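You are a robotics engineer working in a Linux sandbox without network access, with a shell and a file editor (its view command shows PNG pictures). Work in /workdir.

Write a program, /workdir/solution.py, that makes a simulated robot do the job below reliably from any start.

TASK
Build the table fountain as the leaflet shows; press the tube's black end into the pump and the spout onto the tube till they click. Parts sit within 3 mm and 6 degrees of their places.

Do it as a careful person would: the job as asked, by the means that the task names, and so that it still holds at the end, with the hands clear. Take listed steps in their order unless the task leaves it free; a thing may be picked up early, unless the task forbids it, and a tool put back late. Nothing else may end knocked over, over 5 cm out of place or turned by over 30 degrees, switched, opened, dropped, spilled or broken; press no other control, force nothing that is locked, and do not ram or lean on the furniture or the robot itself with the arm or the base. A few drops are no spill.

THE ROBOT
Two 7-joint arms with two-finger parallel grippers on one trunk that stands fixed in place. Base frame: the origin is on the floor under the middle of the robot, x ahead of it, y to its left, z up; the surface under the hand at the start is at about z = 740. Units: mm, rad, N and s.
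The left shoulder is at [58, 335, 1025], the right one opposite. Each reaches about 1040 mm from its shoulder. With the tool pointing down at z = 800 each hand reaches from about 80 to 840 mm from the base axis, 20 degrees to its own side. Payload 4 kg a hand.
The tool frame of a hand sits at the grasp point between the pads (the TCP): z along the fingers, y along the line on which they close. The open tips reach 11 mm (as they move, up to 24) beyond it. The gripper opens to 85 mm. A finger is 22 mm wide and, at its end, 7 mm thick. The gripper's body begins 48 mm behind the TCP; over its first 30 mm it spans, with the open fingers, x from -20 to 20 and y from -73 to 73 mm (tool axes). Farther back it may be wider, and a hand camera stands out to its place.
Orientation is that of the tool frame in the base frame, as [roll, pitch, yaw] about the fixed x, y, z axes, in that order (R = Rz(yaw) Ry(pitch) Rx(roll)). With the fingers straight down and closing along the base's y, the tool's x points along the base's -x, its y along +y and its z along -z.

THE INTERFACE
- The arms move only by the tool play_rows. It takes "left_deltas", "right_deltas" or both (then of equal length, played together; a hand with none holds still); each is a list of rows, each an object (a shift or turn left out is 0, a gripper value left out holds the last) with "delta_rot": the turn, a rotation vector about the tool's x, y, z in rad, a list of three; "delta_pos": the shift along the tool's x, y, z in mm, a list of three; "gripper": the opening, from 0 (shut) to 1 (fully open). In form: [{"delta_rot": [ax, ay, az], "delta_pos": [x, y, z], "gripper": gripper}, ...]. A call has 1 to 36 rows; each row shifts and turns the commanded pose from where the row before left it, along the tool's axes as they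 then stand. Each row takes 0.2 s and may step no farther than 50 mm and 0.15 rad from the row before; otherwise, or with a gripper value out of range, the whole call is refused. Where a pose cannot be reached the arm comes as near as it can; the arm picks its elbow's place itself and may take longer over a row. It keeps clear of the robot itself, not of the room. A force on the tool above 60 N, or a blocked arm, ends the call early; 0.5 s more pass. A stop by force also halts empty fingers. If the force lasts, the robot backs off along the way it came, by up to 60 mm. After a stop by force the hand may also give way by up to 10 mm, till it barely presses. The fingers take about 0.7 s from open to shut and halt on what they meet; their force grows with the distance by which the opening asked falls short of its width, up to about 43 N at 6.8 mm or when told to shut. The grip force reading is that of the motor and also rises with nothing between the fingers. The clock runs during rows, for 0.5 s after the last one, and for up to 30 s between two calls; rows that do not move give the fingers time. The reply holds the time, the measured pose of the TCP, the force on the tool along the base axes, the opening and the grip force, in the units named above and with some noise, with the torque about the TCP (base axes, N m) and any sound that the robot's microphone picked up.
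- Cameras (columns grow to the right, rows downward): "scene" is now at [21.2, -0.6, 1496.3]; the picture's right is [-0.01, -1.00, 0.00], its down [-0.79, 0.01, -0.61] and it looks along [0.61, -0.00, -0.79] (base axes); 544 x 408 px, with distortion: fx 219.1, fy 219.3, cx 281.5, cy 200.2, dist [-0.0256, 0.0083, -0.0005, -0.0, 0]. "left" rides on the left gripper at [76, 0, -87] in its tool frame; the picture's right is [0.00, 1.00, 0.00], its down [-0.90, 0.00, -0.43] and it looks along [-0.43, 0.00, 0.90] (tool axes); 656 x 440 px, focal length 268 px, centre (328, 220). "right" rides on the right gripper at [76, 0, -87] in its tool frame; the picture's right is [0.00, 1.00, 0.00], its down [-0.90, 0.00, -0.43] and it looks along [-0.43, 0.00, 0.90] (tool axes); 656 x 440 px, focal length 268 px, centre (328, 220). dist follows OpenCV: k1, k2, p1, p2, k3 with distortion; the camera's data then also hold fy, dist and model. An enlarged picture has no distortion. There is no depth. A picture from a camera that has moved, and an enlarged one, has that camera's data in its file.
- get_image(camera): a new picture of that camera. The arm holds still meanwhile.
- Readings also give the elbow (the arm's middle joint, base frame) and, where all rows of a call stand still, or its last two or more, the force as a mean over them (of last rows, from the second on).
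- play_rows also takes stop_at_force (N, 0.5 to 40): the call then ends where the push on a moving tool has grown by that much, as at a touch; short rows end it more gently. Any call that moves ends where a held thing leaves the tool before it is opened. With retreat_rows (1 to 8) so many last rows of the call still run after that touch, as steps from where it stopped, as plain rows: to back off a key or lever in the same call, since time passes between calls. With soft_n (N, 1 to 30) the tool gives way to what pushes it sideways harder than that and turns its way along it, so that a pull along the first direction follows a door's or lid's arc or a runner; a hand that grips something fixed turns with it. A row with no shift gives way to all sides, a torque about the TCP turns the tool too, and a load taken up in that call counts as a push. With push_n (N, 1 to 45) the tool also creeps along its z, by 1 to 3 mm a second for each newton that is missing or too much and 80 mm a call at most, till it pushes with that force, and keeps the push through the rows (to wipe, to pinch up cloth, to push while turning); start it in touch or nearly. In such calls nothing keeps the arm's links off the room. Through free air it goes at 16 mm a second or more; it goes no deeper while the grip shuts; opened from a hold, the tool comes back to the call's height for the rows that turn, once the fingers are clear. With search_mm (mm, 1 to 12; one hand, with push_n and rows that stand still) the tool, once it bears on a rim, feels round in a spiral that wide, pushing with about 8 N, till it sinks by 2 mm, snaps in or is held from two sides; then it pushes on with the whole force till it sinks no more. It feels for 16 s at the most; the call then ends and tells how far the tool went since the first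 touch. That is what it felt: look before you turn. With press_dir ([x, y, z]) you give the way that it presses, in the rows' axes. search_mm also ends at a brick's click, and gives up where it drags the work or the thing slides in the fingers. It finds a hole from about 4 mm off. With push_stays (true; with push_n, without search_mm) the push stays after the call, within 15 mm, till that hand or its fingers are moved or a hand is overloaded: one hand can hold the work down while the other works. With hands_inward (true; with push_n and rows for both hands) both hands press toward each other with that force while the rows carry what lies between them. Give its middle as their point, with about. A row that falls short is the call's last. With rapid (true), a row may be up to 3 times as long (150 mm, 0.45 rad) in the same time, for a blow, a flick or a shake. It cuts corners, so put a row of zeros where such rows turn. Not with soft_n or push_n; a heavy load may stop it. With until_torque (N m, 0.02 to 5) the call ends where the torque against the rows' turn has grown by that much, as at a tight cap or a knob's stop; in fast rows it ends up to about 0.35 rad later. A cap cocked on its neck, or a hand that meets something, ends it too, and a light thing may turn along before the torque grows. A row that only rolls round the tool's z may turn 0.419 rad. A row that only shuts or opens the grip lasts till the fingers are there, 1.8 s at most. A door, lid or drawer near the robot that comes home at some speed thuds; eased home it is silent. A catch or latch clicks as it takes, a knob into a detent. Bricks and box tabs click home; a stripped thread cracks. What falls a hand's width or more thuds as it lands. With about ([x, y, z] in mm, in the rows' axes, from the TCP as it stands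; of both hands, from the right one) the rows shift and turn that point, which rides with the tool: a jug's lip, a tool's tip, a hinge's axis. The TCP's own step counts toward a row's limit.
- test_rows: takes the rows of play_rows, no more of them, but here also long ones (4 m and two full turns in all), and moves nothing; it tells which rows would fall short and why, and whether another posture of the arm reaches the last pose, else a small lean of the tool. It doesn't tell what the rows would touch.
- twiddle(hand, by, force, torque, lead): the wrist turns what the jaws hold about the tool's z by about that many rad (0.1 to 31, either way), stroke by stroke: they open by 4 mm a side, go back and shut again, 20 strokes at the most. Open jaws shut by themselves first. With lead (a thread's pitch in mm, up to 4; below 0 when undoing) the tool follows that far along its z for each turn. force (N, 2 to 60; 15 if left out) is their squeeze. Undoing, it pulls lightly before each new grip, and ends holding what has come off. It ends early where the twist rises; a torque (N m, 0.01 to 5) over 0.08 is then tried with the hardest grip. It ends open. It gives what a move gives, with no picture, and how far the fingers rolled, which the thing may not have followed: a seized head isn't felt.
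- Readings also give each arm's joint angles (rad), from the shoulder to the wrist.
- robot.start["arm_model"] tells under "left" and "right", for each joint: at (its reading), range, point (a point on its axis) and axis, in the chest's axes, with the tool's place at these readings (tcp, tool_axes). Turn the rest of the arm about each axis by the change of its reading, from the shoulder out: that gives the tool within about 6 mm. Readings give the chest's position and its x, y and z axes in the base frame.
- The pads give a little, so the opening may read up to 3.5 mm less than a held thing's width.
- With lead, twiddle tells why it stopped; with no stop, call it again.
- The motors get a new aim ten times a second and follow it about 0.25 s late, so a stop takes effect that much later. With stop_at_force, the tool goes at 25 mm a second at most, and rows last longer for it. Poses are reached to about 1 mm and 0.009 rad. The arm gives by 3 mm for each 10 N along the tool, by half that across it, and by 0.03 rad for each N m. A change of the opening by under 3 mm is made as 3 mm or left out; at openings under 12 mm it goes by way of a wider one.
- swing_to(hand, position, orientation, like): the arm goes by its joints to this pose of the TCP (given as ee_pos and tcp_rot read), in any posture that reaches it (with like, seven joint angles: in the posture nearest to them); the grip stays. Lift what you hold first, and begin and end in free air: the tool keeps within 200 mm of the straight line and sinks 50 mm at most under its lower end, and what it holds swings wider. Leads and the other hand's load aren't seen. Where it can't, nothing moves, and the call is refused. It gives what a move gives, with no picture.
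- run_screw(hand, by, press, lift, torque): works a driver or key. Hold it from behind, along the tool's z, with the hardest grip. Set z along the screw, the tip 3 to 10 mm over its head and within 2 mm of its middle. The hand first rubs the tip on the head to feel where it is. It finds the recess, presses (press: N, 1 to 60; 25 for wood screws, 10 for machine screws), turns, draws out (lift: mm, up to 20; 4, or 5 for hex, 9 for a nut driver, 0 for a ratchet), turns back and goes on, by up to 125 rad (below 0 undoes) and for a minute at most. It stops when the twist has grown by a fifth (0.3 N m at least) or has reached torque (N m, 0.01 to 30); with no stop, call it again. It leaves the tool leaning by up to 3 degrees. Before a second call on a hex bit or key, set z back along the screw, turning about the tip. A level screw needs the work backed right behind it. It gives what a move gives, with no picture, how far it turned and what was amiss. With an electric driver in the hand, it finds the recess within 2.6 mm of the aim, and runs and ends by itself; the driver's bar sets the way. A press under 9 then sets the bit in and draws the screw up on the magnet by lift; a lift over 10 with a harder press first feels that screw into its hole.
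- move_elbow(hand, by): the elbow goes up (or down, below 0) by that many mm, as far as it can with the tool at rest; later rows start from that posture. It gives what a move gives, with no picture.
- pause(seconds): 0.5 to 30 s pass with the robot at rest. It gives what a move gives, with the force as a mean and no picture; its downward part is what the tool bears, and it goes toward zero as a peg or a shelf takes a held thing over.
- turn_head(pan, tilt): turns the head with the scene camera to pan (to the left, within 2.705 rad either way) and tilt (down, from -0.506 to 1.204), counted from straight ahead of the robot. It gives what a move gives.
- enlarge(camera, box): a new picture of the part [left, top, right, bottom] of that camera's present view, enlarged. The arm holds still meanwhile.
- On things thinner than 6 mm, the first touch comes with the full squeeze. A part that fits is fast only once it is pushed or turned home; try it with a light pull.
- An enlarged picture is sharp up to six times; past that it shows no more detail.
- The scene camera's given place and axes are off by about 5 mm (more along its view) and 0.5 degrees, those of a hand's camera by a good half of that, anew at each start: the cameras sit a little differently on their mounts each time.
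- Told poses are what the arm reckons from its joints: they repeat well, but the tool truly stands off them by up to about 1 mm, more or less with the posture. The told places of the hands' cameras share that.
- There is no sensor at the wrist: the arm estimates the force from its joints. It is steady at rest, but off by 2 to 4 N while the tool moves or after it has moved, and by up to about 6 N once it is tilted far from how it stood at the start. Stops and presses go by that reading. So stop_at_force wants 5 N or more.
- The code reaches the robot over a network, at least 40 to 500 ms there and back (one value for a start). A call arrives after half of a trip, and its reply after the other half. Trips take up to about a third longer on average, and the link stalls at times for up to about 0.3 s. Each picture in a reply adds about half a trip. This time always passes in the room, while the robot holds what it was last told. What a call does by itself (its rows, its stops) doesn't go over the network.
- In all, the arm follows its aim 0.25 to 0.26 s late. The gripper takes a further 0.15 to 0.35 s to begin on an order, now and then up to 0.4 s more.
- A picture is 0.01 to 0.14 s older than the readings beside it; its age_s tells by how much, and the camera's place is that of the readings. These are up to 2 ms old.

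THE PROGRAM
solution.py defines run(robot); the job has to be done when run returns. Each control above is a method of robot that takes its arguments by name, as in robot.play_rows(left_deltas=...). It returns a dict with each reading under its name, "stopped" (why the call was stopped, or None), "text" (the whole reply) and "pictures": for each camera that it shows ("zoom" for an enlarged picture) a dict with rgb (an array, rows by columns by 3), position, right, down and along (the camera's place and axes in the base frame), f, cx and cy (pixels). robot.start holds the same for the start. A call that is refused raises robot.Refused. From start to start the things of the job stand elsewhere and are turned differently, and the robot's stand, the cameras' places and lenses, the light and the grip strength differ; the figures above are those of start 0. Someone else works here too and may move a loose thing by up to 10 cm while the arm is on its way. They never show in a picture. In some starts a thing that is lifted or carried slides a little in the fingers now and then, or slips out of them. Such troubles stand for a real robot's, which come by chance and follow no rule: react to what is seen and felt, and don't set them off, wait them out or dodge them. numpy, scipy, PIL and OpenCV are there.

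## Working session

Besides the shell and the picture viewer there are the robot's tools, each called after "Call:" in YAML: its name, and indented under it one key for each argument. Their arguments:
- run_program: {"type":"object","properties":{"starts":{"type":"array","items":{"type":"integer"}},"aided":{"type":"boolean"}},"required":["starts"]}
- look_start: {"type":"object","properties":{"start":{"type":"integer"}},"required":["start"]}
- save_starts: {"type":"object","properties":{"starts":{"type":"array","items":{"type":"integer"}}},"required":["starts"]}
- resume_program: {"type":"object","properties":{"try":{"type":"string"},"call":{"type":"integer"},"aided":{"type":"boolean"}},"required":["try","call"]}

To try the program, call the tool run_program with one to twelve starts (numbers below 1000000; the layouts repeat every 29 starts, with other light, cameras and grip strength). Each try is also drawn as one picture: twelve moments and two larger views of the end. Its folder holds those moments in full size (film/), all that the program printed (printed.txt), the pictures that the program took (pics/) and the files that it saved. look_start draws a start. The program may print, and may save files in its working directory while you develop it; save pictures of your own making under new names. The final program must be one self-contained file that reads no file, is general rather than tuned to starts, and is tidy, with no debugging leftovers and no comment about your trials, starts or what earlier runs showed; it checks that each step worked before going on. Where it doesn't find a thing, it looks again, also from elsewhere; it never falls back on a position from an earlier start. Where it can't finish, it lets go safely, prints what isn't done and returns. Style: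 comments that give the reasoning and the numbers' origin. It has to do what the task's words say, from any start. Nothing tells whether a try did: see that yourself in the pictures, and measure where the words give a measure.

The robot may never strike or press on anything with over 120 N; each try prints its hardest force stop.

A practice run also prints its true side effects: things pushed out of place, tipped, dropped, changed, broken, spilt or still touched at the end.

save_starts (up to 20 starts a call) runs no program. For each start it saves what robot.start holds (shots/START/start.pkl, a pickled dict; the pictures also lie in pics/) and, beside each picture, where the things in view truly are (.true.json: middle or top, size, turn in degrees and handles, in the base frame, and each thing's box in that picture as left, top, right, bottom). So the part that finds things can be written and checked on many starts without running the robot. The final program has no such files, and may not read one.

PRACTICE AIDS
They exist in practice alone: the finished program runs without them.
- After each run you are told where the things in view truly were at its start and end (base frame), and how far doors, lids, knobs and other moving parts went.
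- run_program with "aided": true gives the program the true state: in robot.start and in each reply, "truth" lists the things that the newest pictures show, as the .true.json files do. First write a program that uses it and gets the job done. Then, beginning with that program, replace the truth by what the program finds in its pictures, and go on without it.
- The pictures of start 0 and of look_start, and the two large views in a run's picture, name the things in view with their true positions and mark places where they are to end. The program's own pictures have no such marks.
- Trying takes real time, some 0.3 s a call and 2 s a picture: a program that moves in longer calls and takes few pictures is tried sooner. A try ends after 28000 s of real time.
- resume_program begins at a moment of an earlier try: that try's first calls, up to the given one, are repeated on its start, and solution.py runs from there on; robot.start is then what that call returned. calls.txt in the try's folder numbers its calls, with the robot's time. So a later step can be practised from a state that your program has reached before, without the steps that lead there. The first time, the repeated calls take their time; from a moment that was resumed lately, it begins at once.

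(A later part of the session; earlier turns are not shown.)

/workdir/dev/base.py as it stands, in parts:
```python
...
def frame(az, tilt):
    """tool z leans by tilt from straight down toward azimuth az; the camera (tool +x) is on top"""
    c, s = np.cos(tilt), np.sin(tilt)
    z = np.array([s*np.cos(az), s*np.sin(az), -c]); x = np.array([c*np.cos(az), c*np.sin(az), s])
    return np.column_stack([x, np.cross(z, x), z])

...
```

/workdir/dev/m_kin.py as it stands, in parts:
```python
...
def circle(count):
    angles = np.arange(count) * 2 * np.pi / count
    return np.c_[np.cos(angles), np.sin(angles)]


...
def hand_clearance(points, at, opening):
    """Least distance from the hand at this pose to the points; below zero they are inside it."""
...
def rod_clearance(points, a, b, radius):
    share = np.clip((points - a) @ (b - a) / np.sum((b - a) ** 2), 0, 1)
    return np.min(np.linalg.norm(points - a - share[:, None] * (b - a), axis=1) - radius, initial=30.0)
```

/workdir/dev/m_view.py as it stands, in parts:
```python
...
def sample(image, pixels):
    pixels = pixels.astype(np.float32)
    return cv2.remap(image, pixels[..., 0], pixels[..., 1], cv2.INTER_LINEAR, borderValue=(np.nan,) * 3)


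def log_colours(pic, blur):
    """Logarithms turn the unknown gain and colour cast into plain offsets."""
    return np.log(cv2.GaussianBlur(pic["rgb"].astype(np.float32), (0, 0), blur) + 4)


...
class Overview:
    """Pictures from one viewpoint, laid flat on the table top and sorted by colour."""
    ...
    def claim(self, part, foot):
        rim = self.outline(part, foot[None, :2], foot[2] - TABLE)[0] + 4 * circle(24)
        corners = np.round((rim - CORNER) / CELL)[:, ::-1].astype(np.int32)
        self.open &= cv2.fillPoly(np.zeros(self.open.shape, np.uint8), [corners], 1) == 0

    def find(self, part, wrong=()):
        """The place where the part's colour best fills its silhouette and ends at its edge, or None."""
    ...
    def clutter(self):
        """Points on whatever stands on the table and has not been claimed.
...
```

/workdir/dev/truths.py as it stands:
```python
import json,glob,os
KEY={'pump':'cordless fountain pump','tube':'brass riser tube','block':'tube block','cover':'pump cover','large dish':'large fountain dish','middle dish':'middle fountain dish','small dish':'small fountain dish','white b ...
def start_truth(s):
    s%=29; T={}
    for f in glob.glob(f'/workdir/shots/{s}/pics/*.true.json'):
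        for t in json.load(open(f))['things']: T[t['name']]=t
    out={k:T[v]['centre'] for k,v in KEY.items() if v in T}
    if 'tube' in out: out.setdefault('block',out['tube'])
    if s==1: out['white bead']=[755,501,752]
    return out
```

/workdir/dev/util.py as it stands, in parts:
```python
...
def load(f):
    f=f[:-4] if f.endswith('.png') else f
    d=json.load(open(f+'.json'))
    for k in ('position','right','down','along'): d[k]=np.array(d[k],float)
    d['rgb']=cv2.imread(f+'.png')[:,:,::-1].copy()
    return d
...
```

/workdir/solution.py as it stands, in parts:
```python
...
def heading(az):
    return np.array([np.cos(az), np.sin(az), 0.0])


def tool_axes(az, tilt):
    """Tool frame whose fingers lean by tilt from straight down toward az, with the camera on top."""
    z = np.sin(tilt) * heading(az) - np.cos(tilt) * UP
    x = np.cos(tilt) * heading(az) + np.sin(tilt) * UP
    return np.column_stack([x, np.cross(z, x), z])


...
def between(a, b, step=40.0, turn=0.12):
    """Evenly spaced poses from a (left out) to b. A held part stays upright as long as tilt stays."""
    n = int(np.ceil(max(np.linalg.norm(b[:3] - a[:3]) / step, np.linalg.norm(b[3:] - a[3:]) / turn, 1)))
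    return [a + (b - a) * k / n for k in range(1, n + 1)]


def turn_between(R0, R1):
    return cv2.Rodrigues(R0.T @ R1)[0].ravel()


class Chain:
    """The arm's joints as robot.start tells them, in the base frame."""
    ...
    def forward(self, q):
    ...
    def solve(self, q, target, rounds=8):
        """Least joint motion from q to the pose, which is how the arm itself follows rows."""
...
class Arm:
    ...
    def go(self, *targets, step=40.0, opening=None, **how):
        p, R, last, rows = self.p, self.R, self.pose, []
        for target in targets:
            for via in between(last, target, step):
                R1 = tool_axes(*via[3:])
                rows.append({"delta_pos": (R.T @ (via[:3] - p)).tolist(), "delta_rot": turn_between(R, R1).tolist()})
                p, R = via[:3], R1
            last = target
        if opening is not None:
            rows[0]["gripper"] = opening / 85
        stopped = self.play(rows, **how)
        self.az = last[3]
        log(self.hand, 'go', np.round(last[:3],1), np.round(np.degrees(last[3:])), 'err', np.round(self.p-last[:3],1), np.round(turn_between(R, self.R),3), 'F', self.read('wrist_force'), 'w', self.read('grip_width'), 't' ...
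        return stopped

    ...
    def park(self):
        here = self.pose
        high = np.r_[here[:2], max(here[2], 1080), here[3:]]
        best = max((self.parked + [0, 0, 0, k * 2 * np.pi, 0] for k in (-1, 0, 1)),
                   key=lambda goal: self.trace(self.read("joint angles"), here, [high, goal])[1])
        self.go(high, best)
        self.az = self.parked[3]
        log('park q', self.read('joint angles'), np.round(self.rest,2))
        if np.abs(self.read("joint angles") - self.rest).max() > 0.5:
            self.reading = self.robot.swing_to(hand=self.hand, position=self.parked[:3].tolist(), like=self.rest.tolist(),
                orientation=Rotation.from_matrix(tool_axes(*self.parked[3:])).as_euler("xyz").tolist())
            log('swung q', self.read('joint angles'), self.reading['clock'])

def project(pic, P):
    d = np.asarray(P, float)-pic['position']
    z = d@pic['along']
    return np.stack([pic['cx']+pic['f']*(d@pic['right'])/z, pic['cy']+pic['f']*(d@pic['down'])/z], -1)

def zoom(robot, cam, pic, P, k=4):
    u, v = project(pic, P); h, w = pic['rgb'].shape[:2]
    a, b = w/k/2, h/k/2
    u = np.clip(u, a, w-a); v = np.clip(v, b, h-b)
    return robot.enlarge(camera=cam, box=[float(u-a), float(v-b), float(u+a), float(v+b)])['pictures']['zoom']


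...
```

View /tmp/m.png

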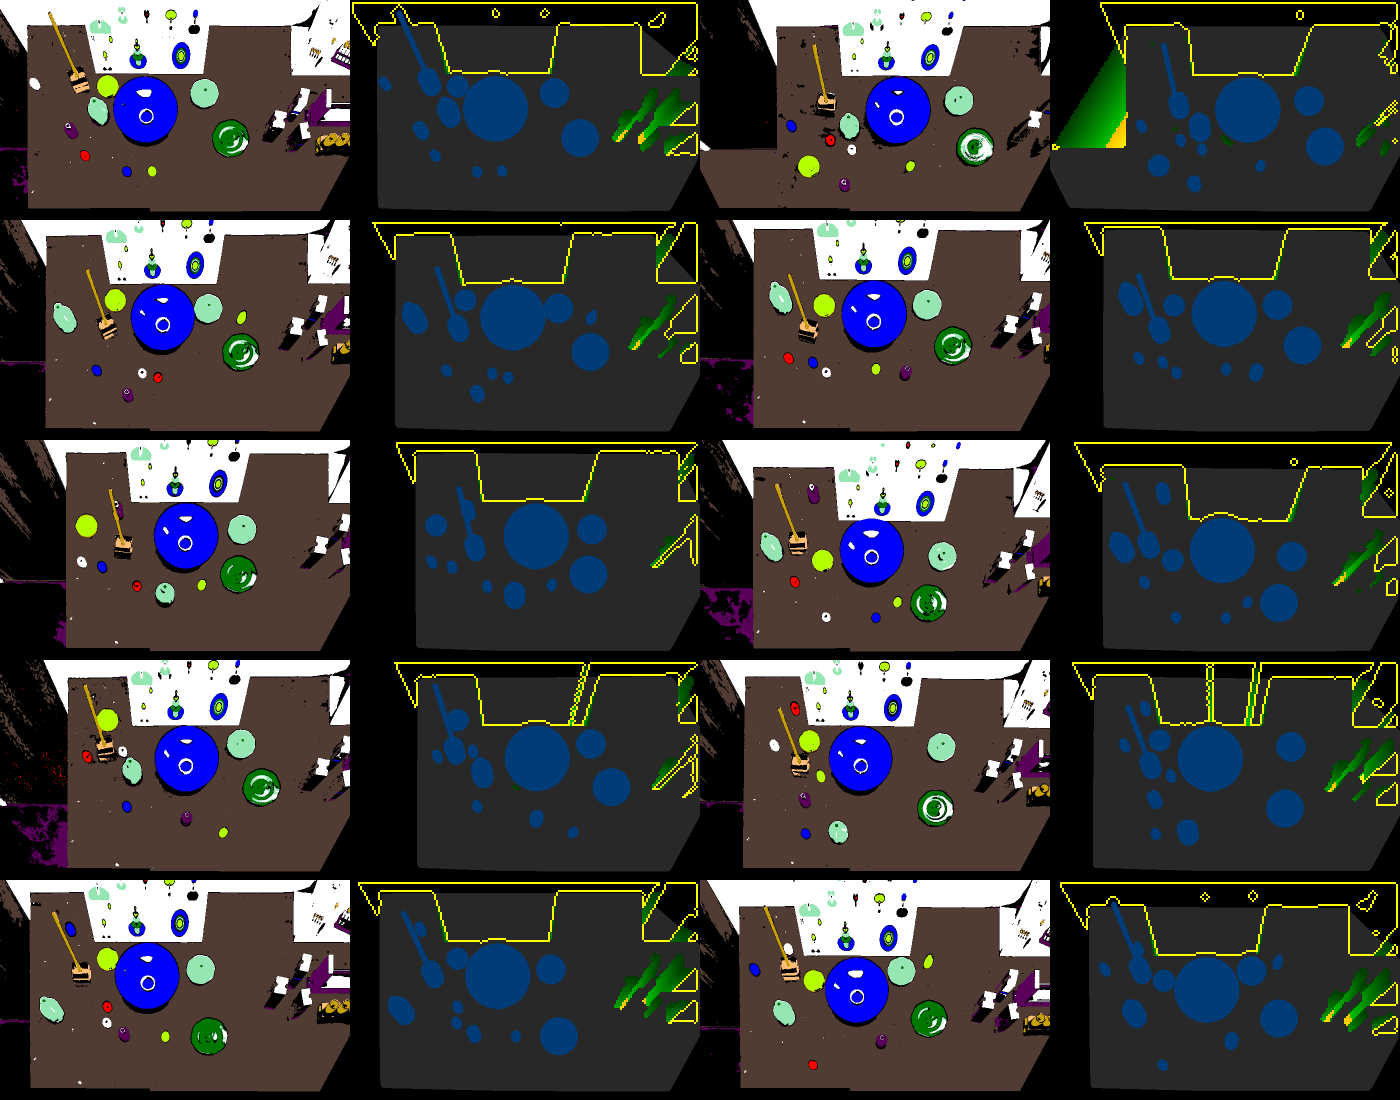

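```bash
cd /workdir && cat > dev/m_fine.py <<'E'


def find_axis(pic, marks, foot, reach):
    """Score (0 to 1) and foot of the upright part whose circles best lie on edges, within reach of foot.

    Only the direction of an edge counts, since gloss and shade can turn its contrast either way."""
    cell = 0.25
    count = int((reach + max(r for _, r in marks) + 3) / cell)
    ticks = cell * np.arange(-count, count + 1)
    grid = np.stack(np.meshgrid(ticks, ticks, [0.0], indexing="ij"), -1)[:, :, 0]
    away, angle = np.hypot(grid[..., 0], grid[..., 1]), np.arctan2(grid[..., 1], grid[..., 0])
    colours, score = log_colours(pic, 1.0), 0
    for height, radius in marks:
        flat = cv2.GaussianBlur(sample(colours, project(pic, foot + grid + height * UP)), (0, 0), 0.3 / cell)
        gx, gy = np.nan_to_num(np.gradient(flat, axis=(0, 1)))
        power = (gx * gx + gy * gy).sum(2)
        power += 4 * np.median(power) + 1e-9
        ring = np.exp(-0.5 * ((away - radius) / (0.15 + 0.01 * radius)) ** 2)
        for edges, pattern in ((gx * gx - gy * gy, np.cos(2 * angle)), (2 * gx * gy, np.sin(2 * angle))):
            score = score + fftconvolve(edges.sum(2) / power, ring * pattern / ring.sum(), "same") / len(marks)
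    score[away > reach] = 0
    best = np.unravel_index(score.argmax(), score.shape)
    return float(score[best]), foot + grid[best]


def fit_circle(pic, centre, radius):
    """Fits the edge near this level circle. Gives the share of it that was found, and its centre.

    The centre is moved along the line of sight until the radius is right."""
    ways, steps = np.c_[circle(72), np.zeros(72)], np.linspace(-0.9, 0.9, 37)
    colours = cv2.GaussianBlur(np.sqrt(pic["rgb"].astype(np.float32)), (0, 0), 1.0)
    fit = np.array([0.0, 0.0, radius])
    for _ in range(3):
        spokes = centre + np.r_[fit[:2], 0] + ways[:, None] * (fit[2] + steps)[:, None]
        slope = ndimage.gaussian_filter(np.nan_to_num(sample(colours, project(pic, spokes))), (0.5, 2, 0), (0, 1, 0))
        peak = np.linalg.norm(slope, axis=2).argmax(1)
        edge = (spokes[np.arange(72), peak] - centre)[(peak > 2) & (peak < 34), :2]

        def misses(guess):
            return np.r_[np.linalg.norm(edge - guess[:2], axis=1) - guess[2], 0.3 * (guess[2] - radius)]
        fit = least_squares(misses, fit, loss="cauchy", f_scale=0.12).x
    seen = centre + np.r_[fit[:2], 0]
    return np.sum(np.abs(misses(fit)[:-1]) < 0.25) / 72, pic["position"] + (seen - pic["position"]) * radius / fit[2]


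@dataclass
class Sighting:
    """The middle of a circle as seen from eye: sure across the line of sight, less so along it."""
    eye: np.ndarray
    point: np.ndarray

    def at_height(self, z):
        return self.eye + (self.point - self.eye) * (z - self.eye[2]) / (self.point[2] - self.eye[2])

    def misses(self, point, along_error):
        way = (self.point - self.eye) / np.linalg.norm(self.point - self.eye)
        off = point - self.point
        return np.r_[(off - (off @ way) * way) / 0.3, off @ way / along_error]
E
cat > dev/m_arm.py <<'E'


TRAVEL = 1080.0             # at this height hand and part pass over the leaflets, whose tops are at 1006


class Arm:
    def __init__(self, robot, hand):
        self.robot, self.hand, self.reading = robot, hand, robot.start
        self.chain = Chain(robot.start, hand)
        self.side = 1 if hand == "left" else -1
        self.parked = np.array([420.0, 480.0 * self.side, 1120.0, rad(15) * self.side, rad(30)])
        self.rest = self.chain.solve(np.array([-0.3, 0.1, 0, 2.0, 0, 0.5, 0]), self.parked, 60)
        self.az = 0.0
        self.lens = robot.start["pictures"][hand]
        self.camera = (self.lens["position"] - self.p) @ self.R
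        self.camera_axes = self.R.T @ np.column_stack([self.lens[axis] for axis in ("right", "down", "along")])
        self.mount = np.zeros(6)        # shift and turn of the camera off its told place, in the tool frame

    def read(self, name):
        return np.array(self.reading[f"{self.hand}_{name}"], float)

    @property
    def p(self):
        return self.read("ee_pos")

    @property
    def R(self):
        return Rotation.from_euler("xyz", self.read("tcp_rot")).as_matrix()

    @property
    def pose(self):
        R = self.R
        az = np.arctan2(R[0, 1], -R[1, 1])
        az += 2 * np.pi * np.round((self.az - az) / (2 * np.pi))
        return np.r_[self.p, az, np.arctan2(R[2, 0], -R[2, 2])]

    def play(self, rows, **how):
        for i in range(0, len(rows), 36):
            self.reading = self.robot.play_rows(**{f"{self.hand}_deltas": rows[i:i + 36]}, **how)
            note(self.reading)  # DBG
            if self.reading["stopped"]:
                break
        return self.reading["stopped"]

    def go(self, *targets, step=40.0, opening=None, **how):
        p, R, last, rows = self.p, self.R, self.pose, []
        for target in targets:
            for via in between(last, target, step):
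                R1 = tool_axes(*via[3:])
                rows.append({"delta_pos": (R.T @ (via[:3] - p)).tolist(), "delta_rot": turn_between(R, R1).tolist()})
                p, R = via[:3], R1
            last = target
        if opening is not None:
            rows[0]["gripper"] = opening / 85
        stopped = self.play(rows, **how)
        self.az = last[3]
        log('   ', self.hand[0], 'go', np.round(last[:3],1), np.round(np.degrees(last[3:])), 'err', np.round(self.p-last[:3],1), 'F', self.read('wrist_force'), 'w', self.read('grip_width'), 't', self.reading['clock'])  # DBG
        return stopped

    def move(self, *targets, within=2.5, opening=None):
        """A move through free air, corrected until it ends within so many mm."""
        for _ in range(4):
            stopped = self.go(*targets, opening=opening)
            miss = np.linalg.norm(self.p - targets[-1][:3])
            if stopped or miss > 8:
                raise Trouble(stopped or f"the {self.hand} arm fell {miss:.0f} mm short")
            if miss < within:
                break
            targets = targets[-1:]

    def grip(self, opening):
        self.play([{"gripper": opening / 85}])
        log('    grip', opening, self.read('grip_width'), self.read('grip_force'), 'F', self.read('wrist_force'))  # DBG
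        return float(self.read("grip_width"))

    def look(self, point, span):
        """An enlarged picture from the hand camera that shows span mm all round the point."""
        seen = ((point - self.p) @ self.R - self.camera) @ self.camera_axes
        size = np.array(self.lens["rgb"].shape[1::-1])
        half = size * np.clip(2 * self.lens["f"] * span / seen[2] / size[1], 1 / 6, 1) / 2
        middle = np.clip([self.lens["cx"], self.lens["cy"]] + self.lens["f"] * seen[:2] / seen[2], half, size - half)
        reply = self.robot.enlarge(camera=self.hand, box=[*(middle - half).tolist(), *(middle + half).tolist()])
        pic = dict(reply["pictures"]["zoom"])
        turn = cv2.Rodrigues(self.R @ self.mount[3:])[0]
        pic.update({axis: turn @ pic[axis] for axis in ("right", "down", "along")},
                   position=pic["position"] + self.R @ self.mount[:3])
        keep(reply, pic)  # DBG
        return pic

    def sight(self, part, foot, reach):
        """Sighting of the part's first mark if the part stands within reach of foot, else None."""
        height, radius = part.marks[0]
        pic = self.look(foot + height * UP, reach + max(r for _, r in part.marks) + 4)
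        score, found = find_axis(pic, part.marks, foot, reach)
        share, centre = fit_circle(pic, found + height * UP, radius)
        seen = Sighting(pic["position"], centre)
        if cheat(part, foot, reach, pic, score, share, seen): return seen  # DBG
        return seen if score > 0.35 and share > 0.45 else None

    def trace(self, q, start, targets, points=None, opening=85.0):
        """Follows a path in the model. Gives the last posture, least joint margin and least clearance."""
        margin, clear = np.inf, np.inf
        for target in targets:
            for via in between(start, target):
                q = self.chain.solve(q, via)
                if q is None:
                    return None, -1.0, -1.0
                margin = min(margin, self.chain.margin(q))
                if points is not None:
                    elbow, wrist = self.chain.forward(q)[2][[3, 5]]
                    clear = min(clear, hand_clearance(points, via, opening), rod_clearance(points, elbow, wrist, 55),
                                elbow[2] - TABLE - 150, 760 - abs(elbow[1]))
            start = target
        return q, margin, clear

    def park(self):
        """Goes up and out of the scene camera's view, into a posture from which every path is planned."""
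        here = self.pose
        if np.linalg.norm(here - self.parked) < 3:
            return
        high = np.r_[here[:2], max(here[2], TRAVEL), here[3:]]
        goal = max((self.parked + [0, 0, 0, turns * 2 * np.pi, 0] for turns in (-1, 0, 1)),
                   key=lambda goal: self.trace(self.read("joint angles"), here, [high, goal])[1])
        self.go(high, goal)
        self.az = self.parked[3]
        if np.abs(self.read("joint angles") - self.rest).max() > 0.5:
            try:
                self.reading = self.robot.swing_to(
                    hand=self.hand, position=self.parked[:3].tolist(), like=self.rest.tolist(),
                    orientation=Rotation.from_matrix(tool_axes(*self.parked[3:])).as_euler("xyz").tolist())
            except self.robot.Refused:
                pass            # paths are then planned from the posture that it has
            log('    swung', self.read('joint angles'), self.reading['clock'])  # DBG
E
cat > dev/m_dbg.py <<'E'


import pickle as _pickle
_LOG = open('log.txt', 'w')
np.set_printoptions(precision=2, suppress=True, linewidth=200)
_KEY={'pump':'cordless fountain pump','tube':'brass riser tube','block':'tube block','cover':'pump cover','large dish':'large fountain dish','middle dish':'middle fountain dish','small dish':'small fountain dish','white bead':'white glazed bead','brown bead':'brown glazed bead','blue bead':'blue glazed bead','spout':'bud spout','basin':'fountain basin'}
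_TRUE, _N, _SEEN = {}, [0], []
CHEAT = False
def log(*a):
    print(*a, file=_LOG, flush=True)
def note(r):
    extra = [l[:150] for l in r['text'].split('\n') if l and not l.startswith(('left_','right_','chest','head','clock','left joints','right joints'))]
    if extra: log('    TEXT', extra)
def keep(r, pic=None):
    _N[0] += 1
    for t in r.get('truth') or []:
        for k, v in _KEY.items():
            if t['name'] == v:
                old = _TRUE.get(k); _TRUE[k] = t
def true(name):
    t = _TRUE.get(name)
    return '' if t is None else f"TRUE {t['centre'][:2]} z {t['foot_top_z']} tilt {t['tilt']}"
def cheat(part, foot, reach, pic, score, share, seen):
    name = [k for k, p in PARTS.items() if p is part]
    name = name[0] if name else '?'
    z = foot[2] + part.marks[0][0]
    log(f'  sight#{len(_SEEN)} {name} score {score:.2f} share {share:.2f}', seen.at_height(z), f'dz {seen.point[2]-z:.1f}', true(name))
    _SEEN.append(dict(name=name, foot=foot, reach=reach, true=_TRUE.get(name), found=seen.at_height(z), pic={**pic, 'rgb': cv2.imencode('.jpg', pic['rgb'], [1, 97])[1]}))
    t = _TRUE.get(name)
    if CHEAT and t and (np.linalg.norm(seen.at_height(z)[:2] - t['centre'][:2]) > 3.5 or score < 0.35 or share < 0.45) and np.linalg.norm(foot[:2] - t['centre'][:2]) < reach + 3:
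        if np.linalg.norm(seen.at_height(z)[:2] - t['centre'][:2]) > 3.5:
            seen.point = np.r_[t['centre'][:2], z]; log('  CHEATED')
        return True
def dump():
    _pickle.dump(_SEEN, open('seen.pkl', 'wb'))
E
cat > dev/m_head.py <<'E'
from dataclasses import dataclass

import cv2
import numpy as np
from scipy import ndimage
from scipy.optimize import least_squares
from scipy.signal import fftconvolve
from scipy.spatial.transform import Rotation

TABLE = 740.0
UP = np.array([0.0, 0.0, 1.0])
rad = np.radians


class Trouble(Exception):
    """A step's check failed."""
E
cat > dev/m_parts.py <<'E'


@dataclass(frozen=True)
class Part:
    """A body of revolution. All lengths are measured on close-up pictures, heights from its foot."""
    colour: str
    discs: tuple            # (height, radius) along its outline
    marks: tuple = ()       # (height, radius) of sharp circles seen from above; the first is the best
    width: float = 0.0      # across the place where it is gripped
    low: float = 0.0        # the lowest corner of the fingertips stays this high
    seat: float = 0.0       # height of its foot above the basin's floor once built in
    tilts: tuple = ()       # leans of the hand, in degrees, that fit at the fountain; the best first

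    @property
    def height(self):
        return self.discs[-1][0]

    @property
    def radius(self):
        return max(r for _, r in self.discs)

    def skin(self, foot):
        """Points on its side, about 6 mm apart."""
        rings = [np.linspace(a, b, int(np.linalg.norm(np.subtract(b, a)) / 6) + 2)
                 for a, b in zip(self.discs, self.discs[1:])]
        return np.vstack([foot + np.c_[r * circle(int(r) + 3), np.full(int(r) + 3, h)] for h, r in np.vstack(rings)])


def dish(colour, radius, seat, tilts):
    return Part(colour, ((13, radius), (26, 14)), ((26, 6.0),), 28, 11, seat, tilts)


def bead(colour, seat, tilts):
    return Part(colour, ((2, 13), (12, 16), (24, 13)), ((24, 7.5), (24, 12.5)), 32, 3, seat, tilts)


# In the order of the leaflet's steps 2 to 11.
STEPS = {
    "pump": Part("black", ((0, 22), (29, 22), (42, 9)), ((42, 8.75), (42, 7.0)), 44, 13, 0, (30, 15, 40)),
    "tube": Part("brass", ((0, 5), (202, 5)), ((202, 3.0), (202, 3.8)), 10, 126, 30, (55,)),
    "cover": Part("celadon", ((0, 37), (38, 37), (52, 18), (68, 15)), ((68, 6.0),), 31, 54, 0, (52, 60)),
    "large dish": dish("green", 70, 68, (52, 60)),
    "white bead": bead("white", 94, (52,)),
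    "middle dish": dish("celadon", 54, 118, (45, 55)),
    "brown bead": bead("red", 144, (45, 55)),
    "small dish": dish("lime", 39, 168, (40, 25, 55)),
    "blue bead": bead("blue", 194, (35, 20, 50)),
    "spout": Part("lime", ((1, 13), (10, 15.5), (22, 13), (37, 4)), ((37, 2.6), (37, 4.2)), 31, 4, 220, (35, 20, 50)),
}
PARTS = dict(STEPS, block=Part("wood", ((0, 34), (34, 34))),
             basin=Part("blue", ((4, 85), (50, 118)), ((19, 27.5),)))
FLOOR = 9.0                 # the basin's floor above the table
IN_BLOCK = 6.0              # the tube's foot above the table while it stands in its block
E
cat > dev/m_job.py <<'E'


# Large things claim their places first, so that they are not taken for smaller ones of their colour.
SEARCH_ORDER = ("basin", "tube", "block", "large dish", "middle dish", "cover", "small dish",
                "brown bead", "blue bead", "spout", "white bead", "pump")


@dataclass
class Plan:
    """How a hand takes a part and from where it builds it in. The tilt stays, so the part stays upright."""
    arm: Arm
    part: Part
    tilt: float
    az: float
    place_az: float = 0.0
    slack: float = 20.0

    @property
    def opening(self):
        return self.part.width + self.slack

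    def holding(self, foot, az):
        """The pose that has the part's foot there and the part between the pads' outer halves."""
        rise = self.part.low + 24 * np.cos(self.tilt) + 11 * np.sin(self.tilt)
        back = 6 if self.part.width < 15 else 14 * np.sin(self.tilt)
        return pose(foot, foot[2] + rise, az, self.tilt, back)

    def approach(self, foot):
        """Poses high over the part, just over its top for a look, and round it."""
        grasp = self.holding(foot, self.az)
        return at_height(grasp, TRAVEL), at_height(grasp, max(grasp[2] + 50, foot[2] + self.part.height + 45)), grasp


def at_height(at, z):
    return np.r_[at[:2], z, at[3:]]


class Job:
    def __init__(self, robot):
        self.robot = robot
        self.arms = [Arm(robot, "left"), Arm(robot, "right")]
        self.built = []
        self.feet = {}                                  # where each thing stands
        self.wrong = {name: [] for name in PARTS}       # places that a close look has ruled out
        self.bias = np.zeros(3)                         # what the scene camera's place is off by
        self.basin = None
        self.clutter = np.zeros((0, 3))

    # Looking over the table

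    def scene_view(self):
        for arm in self.arms:
            arm.park()
        pic = self.robot.get_image(camera="scene")["pictures"]["scene"]
        tiles = []
        for sides in ((-60, 580), (-640, 60)):
            corners = project(pic, [[x, y, TABLE] for x in (270, 1120) for y in sides])
            box = np.clip([corners.min(0), corners.max(0)], 0, pic["rgb"].shape[1::-1])
            reply = self.robot.enlarge(camera="scene", box=box.ravel().tolist())
            keep(reply)  # DBG
            tile = reply["pictures"]["zoom"]
            tiles.append(dict(tile, position=tile["position"] + self.bias))
        return Overview(tiles)

    def seat(self, name):
        return self.basin + (FLOOR + STEPS[name].seat) * UP

    def survey(self):
        view = self.scene_view()
        self.feet = {}
        for name in sorted(SEARCH_ORDER, key=lambda name: name not in self.built):
            if name in self.built:
                foot = self.seat(name)
            elif name == "basin" and self.basin is not None:
                foot = self.basin
            else:
                xy = view.find(PARTS[name], self.wrong[name])
                log(f'  find {name} {view.best:.2f}', xy, true(name))  # DBG
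                if xy is None:
                    continue
                foot = np.r_[xy, TABLE + IN_BLOCK * (name == "tube")]
            view.claim(PARTS[name], foot)
            self.feet[name] = foot
        self.clutter = view.clutter()

    def obstacles(self, *without):
        return np.vstack([self.clutter] + [PARTS[name].skin(foot) for name, foot in self.feet.items()
                                           if name not in without])

    # Calibration

    def calibrate(self, arm):
        """Finds the hand camera's true place on the hand from views of the basin's ring."""
        part, basin = PARTS["basin"], self.feet["basin"].copy()
        ring_z = TABLE + part.marks[0][0]
        ahead = np.arctan2(*(basin - arm.chain.points[1])[1::-1])
        views, path = [], []
        arm.mount = np.zeros(6)
        for turn, tilt, height in ((0, 25, 330), (0, 45, 220), (-65, 25, 180), (0, 8, 180), (65, 25, 180)):
            az = ahead + rad(turn)
            over = np.r_[basin[:2], ring_z + height] - tool_axes(az, rad(tilt)) @ arm.camera
            over = np.r_[over, az, rad(tilt)]
            arm.move(*([] if views else [at_height(over, TRAVEL)]), over, opening=85)
            seen = arm.sight(part, basin, 10 if views else 40)
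            if seen is None:
                raise Trouble("the basin's ring was not seen")
            basin[:2] = seen.at_height(ring_z)[:2]
            views.append((arm.R, seen))

        def misses(x):
            # Weighted by the errors that the robot's description gives: 3 mm and 0.3 degrees.
            out = [x[:3] / 3, x[3:6] / rad(0.3)]
            for R, seen in views:
                eye = seen.eye + R @ x[:3]
                moved = Sighting(eye, eye + cv2.Rodrigues(R @ x[3:6])[0] @ (seen.point - seen.eye))
                out.append(moved.misses(np.r_[x[6:], ring_z], 0.005 * (eye[2] - ring_z)))
            return np.concatenate(out)
        fit = least_squares(misses, np.r_[np.zeros(6), basin[:2]], x_scale=[1, 1, 1, 0.003, 0.003, 0.003, 1, 1])
        log('  mount', fit.x[:3], np.degrees(fit.x[3:6]), 'ring', fit.x[6:], true('basin'), '\n', fit.fun[6:].reshape(-1, 4).T)  # DBG
        if np.abs(fit.fun).max() > 8:
            raise Trouble("the views of the basin's ring do not agree")
        arm.mount = fit.x[:6]
        self.basin = np.r_[fit.x[6:], TABLE]

    # Planning

    def plan(self, name):
        """The most natural grasp that keeps hand and arm clear of everything else."""
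        part, foot = STEPS[name], self.feet[name]
        points = self.obstacles(name)
        points = points[np.linalg.norm(points[:, :2] - foot[:2], axis=1) > part.radius + 2] if name != "tube" else points
        near = points[np.linalg.norm(points[:, :2] - foot[:2], axis=1) < 340]
        options = []
        for arm in self.arms:
            away = foot - arm.chain.points[1]
            for rank, tilt in enumerate(part.tilts):
                for turn in range(-150, 151, 10):
                    for slack in (20, 12):
                        plan = Plan(arm, part, rad(tilt), np.arctan2(away[1], away[0]) + rad(turn), slack=slack)
                        high, _, grasp = plan.approach(foot)
                        clear = min(hand_clearance(near, at, plan.opening) for at in between(high, grasp, 25))
                        cost = abs(turn) / 60 + rank / 2 + (slack < 20) + np.linalg.norm(away) / 300 \
                            + max(0, 25 - clear) ** 2 / 60
                        if clear > 2:
                            options.append((cost, clear, plan))
        for cost, clear, plan in sorted(options, key=lambda option: option[0]):
            if self.can_reach(name, plan, points):
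                log(f'  plan {plan.arm.hand} az {np.degrees(plan.az):.0f} tilt {np.degrees(plan.tilt):.0f} place {np.degrees(plan.place_az):.0f} slack {plan.slack} clear {clear:.0f} cost {cost:.1f}')  # DBG
                return plan
        raise Trouble("no grasp is clear")

    def can_reach(self, name, plan, points):
        """Follows the whole step in the arm's model, and picks the side from which the part is built in."""
        arm = plan.arm
        high, _, grasp = plan.approach(self.feet[name])
        q, margin, clear = arm.trace(arm.read("joint angles"), arm.pose, [high, grasp, high], points, plan.opening)
        if margin < 0.12 or clear < 2:
            return False
        away, seat = self.basin - arm.chain.points[1], self.seat(name)
        others = self.obstacles(name, *self.built)
        for turn in (0, -25, 25, -50, 50):
            plan.place_az = np.arctan2(away[1], away[0]) + rad(turn)
            seated = plan.holding(seat, plan.place_az)
            _, margin, clear = arm.trace(q, high, [at_height(seated, TRAVEL), seated], others, plan.opening)
            if margin > 0.12 and clear > 12:
                return True
        return False

    # One step of the leaflet

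    def take(self, name, plan):
        arm, part, foot = plan.arm, plan.part, self.feet[name]
        high, hover, _ = plan.approach(foot)
        arm.move(high, hover, opening=plan.opening)
        seen = arm.sight(part, foot, 25)
        if seen is None:
            self.wrong[name].append(foot[:2])
            raise Trouble("it is not where it seemed to be")
        foot = self.feet[name] = seen.at_height(foot[2] + part.height) - part.height * UP
        _, hover, grasp = plan.approach(foot)
        arm.move(hover, within=1.0)
        if arm.go(grasp, stop_at_force=8):
            raise Trouble("the hand touched something on its way down")
        if abs(arm.grip(0) - part.width + 1) > 3:
            raise Trouble("the grip is not as wide as the part")
        held = self.in_hand(arm, part, (foot - arm.p) @ arm.R, 6)
        arm.move(at_height(grasp, TRAVEL))
        return held

    def in_hand(self, arm, part, held, reach):
        """Where the held part's foot is in the tool frame."""
        foot = arm.p + arm.R @ held
        seen = arm.sight(part, foot, reach)
        if seen is None:
            raise Trouble("it is not seen in the hand")
        now = (seen.at_height(foot[2] + part.height) - part.height * UP - arm.p) @ arm.R
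        log('  held', now, 'change', arm.R @ (now - held), 'tcp', arm.p)  # DBG
        return now

    def locate(self, plan, held, name):
        """The mouth that the part goes onto, sighted past the held part from its left and its right."""
        arm, target = plan.arm, PARTS[name]
        foot = self.basin if name == "basin" else self.seat(name)
        mouth = foot + target.marks[0][0] * UP
        R = tool_axes(plan.place_az, plan.tilt)
        lift = 55 if name == "basin" else 25
        eye = R @ (arm.camera - held)                   # from the part's foot
        views = []
        for side in (1, -1):
            way, offsets = heading(plan.place_az + side * rad(50)), []
            for height, radius in (*(disc for disc in plan.part.discs if disc[0] < 100), (-(R @ held)[2], 30)):
                scale = (eye[2] + lift) / (eye[2] - height)
                offsets.append((1 - scale) * eye * [1, 1, 0] + (radius * scale + target.marks[0][1] + 10) * way)
            beside = mouth + lift * UP - max(offsets, key=lambda offset: offset @ way) - R @ held
            beside = np.r_[beside, plan.place_az, plan.tilt]
            arm.move(*([] if views else [at_height(beside, TRAVEL)]), beside)
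            seen = arm.sight(target, foot, 8)
            if seen is None:
                raise Trouble(f"the {name} is not where it was")
            views.append(seen)
        fit = least_squares(lambda x: np.r_[views[0].misses(x, 20), views[1].misses(x, 20), (x[2] - mouth[2]) / 2], mouth)
        log('  mouth', fit.x, fit.fun, true(name))  # DBG
        return fit.x

    def build_in(self, name, plan, held):
        arm, part = plan.arm, plan.part
        mouth = self.locate(plan, held, {"pump": "basin", "tube": "pump"}.get(name, "tube"))
        held = self.in_hand(arm, part, held, 8)
        R = tool_axes(plan.place_az, plan.tilt)
        over = np.r_[mouth + 8 * UP - R @ held, plan.place_az, plan.tilt]
        arm.move(at_height(over, arm.p[2]), over, within=0.5)
        if name == "tube": arm.look(mouth + 8 * UP, 25); log('  foot pic', true('tube'), true('pump'))  # DBG
        seat_z = self.seat(name)[2] - (R @ held)[2]
        arm.go(at_height(over, seat_z - 12), step=10, stop_at_force=7)
        log(f'  seat {arm.p[2] - seat_z:.1f}')  # DBG
        if abs(arm.p[2] - seat_z) > 3.5:
            arm.move(over)
            raise Trouble("it did not go down to its seat")
        if name in ("tube", "spout"):
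            self.press(arm)
        arm.grip(plan.opening)
        here = arm.pose
        back = pose(here, here[2] + 20, *here[3:], 45)
        arm.move(back, at_height(back, TRAVEL))

    def press(self, arm):
        start, sunk = arm.read("wrist_force")[2], 0
        for sunk in range(2, 32, 2):
            arm.go(arm.pose - [0, 0, 2, 0, 0])
            if "snap" in arm.reading["text"]:
                break
        arm.go(arm.pose + [0, 0, sunk - 2, 0, 0])

    def build(self):
        self.robot.turn_head(pan=0, tilt=0.87)
        self.survey()
        for arm in self.arms:
            self.calibrate(arm)
            arm.park()
        self.bias += self.basin - self.feet["basin"]
        for name in STEPS:
            for attempt in range(3):
                log('==', name, attempt)  # DBG
                self.survey()
                try:
                    if name not in self.feet:
                        raise Trouble("not found")
                    plan = self.plan(name)
                    held = self.take(name, plan)
                except Trouble as why:
                    print(name, why); log('TROUBLE', why)
                    continue
                self.build_in(name, plan, held)
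                self.built.append(name)
                break
            else:
                return
        self.survey()
        log([(k, true(k)) for k in STEPS])  # DBG


def run(robot):
    job = Job(robot)
    try:
        job.build()
    except Trouble as why:
        print("stopped after", job.built[-1:], why); log('TROUBLE', why)
    finally:  # DBG
        dump()  # DBG
E
cat > dev/build.py <<'E'
import sys,re
final='final' in sys.argv
mods=['head']+([] if final else ['dbg'])+['kin','parts','view','fine','arm','job']
s=''.join(open(f'/workdir/dev/m_{m}.py').read() for m in mods)
if final: s=''.join(l for l in s.splitlines(True) if not l.rstrip().endswith('# DBG'))
if 'cheat' in sys.argv: s=s.replace('CHEAT = False','CHEAT = True')
open('/workdir/solution.py','w').write(s); compile(s,'solution.py','exec'); print(len(s.splitlines()),'lines')
E
python3 dev/build.py cheat
cat > /tmp/pl.py <<'E'
import os,pickle,time,sys
os.chdir('/tmp'); exec(open('/workdir/dev/truths.py').read()); exec(open('/workdir/dev/util.py').read()); exec(open('/workdir/solution.py').read())
class Rb: pass
for d in sorted(glob.glob('/workdir/runs/009_*')):
    s=int(d.split('start')[1]); T=start_truth(s)
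    rb=Rb(); rb.start=pickle.load(open(f'/workdir/shots/{s}/start.pkl','rb'))
    J=Job(rb)
    for a in J.arms:
        a.reading=dict(a.reading); a.reading[a.hand+'_ee_pos']=a.parked[:3]; a.reading[a.hand+'_tcp_rot']=Rotation.from_matrix(tool_axes(*a.parked[3:])).as_euler('xyz'); a.reading[a.hand+'_joint angles']=a.rest
    V=Overview([load(f) for f in sorted(glob.glob(d+'/pics/*zoom.png'))[:2]])
    J.scene_view=lambda: V
    J.survey(); J.basin=J.feet['basin']
    line=f'{s:2} '; t0=time.time()
    for n in STEPS:
        L=[]; log=lambda *a: L.append(a[0])
        try: J.plan(n); w=L[-1].split(); line+=f"{w[1][0]}{w[3]}/{w[5]}>{w[7]} c{w[11]}{'*' if w[9]!='20' else ''}|"
        except Trouble: line+='NONE|'
        J.built.append(n); J.feet[n]=J.seat(n)
    print(line, round(time.time()-t0))
E
python3 /tmp/pl.py
```

```text
840 lines
 1 l3/30>-24 c30|l-0/55>-24 c30|l-8/52>-24 c30|r-11/52>35 c30|l14/52>-24 c30|r15/45>35 c30|r56/45>35 c30|l-29/25>-24 c21|l-27/20>-24 c30|l-48/35>-24 c30| 13
11 r52/30>20 c30|l-17/55>-39 c30|l-28/52>-39 c30|r-72/52>20 c30|l-22/52>-14 c30|r-3/45>20 c30|l-12/45>-39 c26|l23/40>-14 c30|l35/35>-39 c26|r21/20>20 c30| 11
12 l-28/15>-28 c30|l-10/55>-28 c30|l5/52>-28 c30|r-16/52>29 c30|l-90/52>-28 c30|r23/45>29 c25|l-36/45>-28 c30|l-11/40>-28 c24|l11/35>-28 c30|r3/35>29 c30| 11
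14 r21/30>25 c30|l-11/55>-30 c30|l-1/52>-30 c30|r-1/52>25 c30|r48/52>25 c30|r7/45>25 c30|l16/45>-30 c21|l-14/40>-30 c27|l-15/35>-30 c30|r32/35>25 c30| 9
17 l-21/30>-33 c30|l-16/55>-33 c30|r28/52>-3 c30|r-15/52>22 c30|l-41/52>-33 c30|r3/45>22 c30|l-26/45>-33 c30|l-2/40>-33 c30|l-9/35>-33 c30|r22/35>22 c30| 11
19 l1/40>-32 c26|l-7/55>-32 c30|l2/52>-32 c30|r-38/52>3 c30|r65/52>28 c30|r3/45>28 c30|l13/45>-32 c30|l-17/40>-32 c30|l-48/35>-32 c30|r7/35>28 c30| 13
 3 r31/30>22 c30|l-9/55>-34 c30|l-20/52>-34 c30|r-5/52>22 c30|r56/52>22 c7|r3/45>22 c30|l-63/45>-34 c25|l-8/40>-34 c27|l-22/35>-34 c30|r-34/35>22 c30| 11
 5 l-11/30>-27 c30|l-8/55>-27 c30|r51/52>30 c30|r-33/52>5 c30|l-18/52>-27 c28|r3/45>30 c30|l-44/55>-27 c12|l-9/40>-27 c27|l34/35>-27 c30|l-95/20>-27 c20| 15
 7 l-22/30>-23 c27|l-1/55>-23 c30|l21/52>-23 c30|l-50/52>-23 c30|l17/52>2 c30|r16/45>32 c30|l-12/45>-23 c30|l-38/40>-23 c25|l2/50>-23 c30|r38/35>32 c30| 12
 8 r33/30>32 c30|l-3/55>-28 c30|l18/52>-28 c30|r-11/52>32 c30|l7/52>-28 c3|r26/45>32 c26|r60/45>32 c30|l-82/25>-28 c22|l8/35>-28 c30|r7/35>32 c30| 14
```

Call:
run_program:
  starts: [0,1,5]
  aided: true

```text
start 0: the program ran to its end; ended at 432 s after 281 calls; force stops 0; side effects: none; picture: runs/010_start0/film.png
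truly, at the start (base frame, mm): cordless fountain pump middle [470.0, 156.0, 761.0], turned 94.0 degrees; pump cover middle [652.0, 216.0, 774.0], turned -85.0 degrees; large fountain dish middle [511.0, -250.0, 753.0], turned -100.0 degrees; white glazed bead middle [493.0, 45.0, 752.0], turned -11.0 degrees; middle fountain dish middle [706.0, -195.0, 753.0], turned -85.0 degrees; brown glazed bead middle [907.0, 270.0, 752.0], turned -127.0 degrees; small fountain dish middle [748.0, 179.0, 753.0], turned -90.0 degrees; blue glazed bead middle [574.0, 413.0, 752.0], turned 9.0 degrees; brass riser tube middle [748.0, 299.0, 847.0], turned 112.0 degrees; bud spout middle [414.0, 20.0, 758.0], turned -133.0 degrees; tube block middle [748.0, 299.0, 757.0], turned -68.0 degrees; fountain basin middle [680.0, 20.0, 765.0], turned -90.0 degrees
truly, at the end (base frame, mm): cordless fountain pump middle [681.0, 20.0, 770.0], turned 92.0 degrees; pump cover middle [682.0, 20.0, 783.0], turned -98.0 degrees; large fountain dish middle [683.0, 20.0, 830.0], turned -65.0 degrees; white glazed bead middle [684.0, 20.0, 855.0], turned 44.0 degrees; middle fountain dish middle [684.0, 20.0, 880.0], turned -68.0 degrees; brown glazed bead middle [685.0, 20.0, 905.0], turned -109.0 degrees; small fountain dish middle [685.0, 20.0, 930.0], turned -64.0 degrees; blue glazed bead middle [685.0, 20.0, 955.0], turned -27.0 degrees; brass riser tube middle [683.0, 20.0, 881.0], turned 88.0 degrees; bud spout middle [686.0, 20.0, 988.0], turned -118.0 degrees; keyed mould end middle [580.0, -552.0, 779.0], turned -80.0 degrees; middle mould piece middle [620.0, -458.0, 779.0], turned 80.0 degrees; slip funnel middle [575.0, -675.0, 769.0], turned -90.0 degrees; socketed mould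 end middle [700.0, -545.0, 779.0], turned -102.0 degrees
truly, parts that move: door lever turns from 0 (shut) to 40 (open) degrees: -0 at the start, -0 to -0 on the way, -0 at the end

start 1: the program ran to its end; ended at 37 s after 15 calls; force stops 0; side effects: none; picture: runs/010_start1/film.png
truly, at the start (base frame, mm): cordless fountain pump middle [574.0, 361.0, 761.0], turned 140.0 degrees; pump cover middle [642.0, 253.0, 774.0], turned 64.0 degrees; large fountain dish middle [549.0, -258.0, 753.0], turned -52.0 degrees; middle fountain dish middle [724.0, -156.0, 753.0], turned -95.0 degrees; brown glazed bead middle [480.0, 309.0, 752.0], turned -123.0 degrees; small fountain dish middle [750.0, 220.0, 753.0], turned -90.0 degrees; blue glazed bead middle [418.0, 146.0, 752.0], turned 39.0 degrees; brass riser tube middle [765.0, 328.0, 847.0], turned 109.0 degrees; bud spout middle [420.0, 48.0, 758.0], turned 64.0 degrees; middle mould piece middle [570.0, -408.0, 779.0], turned 80.0 degrees; fountain basin middle [630.0, 70.0, 765.0], turned -90.0 degrees; keyed mould end middle [530.0, -502.0, 779.0], turned -80.0 degrees; tube block middle [765.0, 328.0, 757.0], turned -71.0 degrees; socketed mould end middle [650.0, -495.0, 779.0], turned -102.0 degrees
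truly, at the end (base frame, mm): cordless fountain pump middle [574.0, 361.0, 761.0], turned 140.0 degrees; pump cover middle [642.0, 253.0, 774.0], turned 64.0 degrees; large fountain dish middle [549.0, -258.0, 753.0], turned -52.0 degrees; white glazed bead middle [755.0, 501.0, 752.0], turned 87.0 degrees; middle fountain dish middle [724.0, -156.0, 753.0], turned -95.0 degrees; brown glazed bead middle [480.0, 309.0, 752.0], turned -123.0 degrees; small fountain dish middle [750.0, 220.0, 753.0], turned -90.0 degrees; blue glazed bead middle [418.0, 146.0, 752.0], turned 39.0 degrees; brass riser tube middle [765.0, 328.0, 847.0], turned 109.0 degrees; bud spout middle [420.0, 48.0, 758.0], turned 64.0 degrees; fountain basin middle [630.0, 70.0, 765.0], turned -90.0 degrees; leaflet middle [903.0, 58.0, 873.0], turned -90.0 degrees; tube block middle [765.0, 328.0, 757.0], turned -71.0 degrees; keyed mould end middle [530.0, -502.0, 779.0], turned -80.0 degrees; middle mould piece middle [570.0, -408.0, 779.0], turned 80.0 degrees; slip funnel middle [525.0, -625.0, 769.0], turned -90.0 degrees
stopped after [] the left arm fell 24 mm short

start 5: the program ran to its end; ended at 462 s after 286 calls; force stops 0; side effects: none; picture: runs/010_start5/film.png
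truly, at the start (base frame, mm): cordless fountain pump middle [542.0, 239.0, 761.0], turned -70.0 degrees; pump cover middle [414.0, 106.0, 774.0], turned 125.0 degrees; large fountain dish middle [520.0, -278.0, 753.0], turned -111.0 degrees; white glazed bead middle [757.0, 362.0, 752.0], turned 94.0 degrees; middle fountain dish middle [762.0, -299.0, 753.0], turned -123.0 degrees; brown glazed bead middle [907.0, 282.0, 752.0], turned -22.0 degrees; small fountain dish middle [780.0, 224.0, 753.0], turned 176.0 degrees; blue glazed bead middle [411.0, 235.0, 752.0], turned 31.0 degrees; brass riser tube middle [677.0, 256.0, 847.0], turned 87.0 degrees; bud spout middle [639.0, 178.0, 758.0], turned 110.0 degrees; fountain basin middle [680.0, 20.0, 765.0], turned -90.0 degrees; middle mould piece middle [620.0, -458.0, 779.0], turned 80.0 degrees; tube block middle [677.0, 256.0, 757.0], turned -93.0 degrees
truly, at the end (base frame, mm): cordless fountain pump middle [681.0, 21.0, 770.0], turned -84.0 degrees; pump cover middle [681.0, 22.0, 783.0], turned 89.0 degrees; large fountain dish middle [681.0, 20.0, 830.0], turned -74.0 degrees; white glazed bead middle [682.0, 20.0, 855.0], turned 84.0 degrees; middle fountain dish middle [681.0, 22.0, 880.0], turned -95.0 degrees; brown glazed bead middle [681.0, 20.0, 905.0], turned -4.0 degrees; small fountain dish middle [681.0, 21.0, 930.0], turned 159.0 degrees; blue glazed bead middle [681.0, 20.0, 955.0], turned 1.0 degrees; brass riser tube middle [681.0, 21.0, 880.0], turned 70.0 degrees; bud spout middle [681.0, 21.0, 988.0], turned 178.0 degrees; keyed mould end middle [580.0, -551.0, 779.0], turned -80.0 degrees; middle mould piece middle [620.0, -458.0, 779.0], turned 80.0 degrees; slip funnel middle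 [575.0, -675.0, 769.0], turned -90.0 degrees; socketed mould end middle [700.0, -545.0, 779.0], turned -102.0 degrees
truly, parts that move: door lever turns from 0 (shut) to 40 (open) degrees: -0 at the start, -0 to -0 on the way, -0 at the end
```

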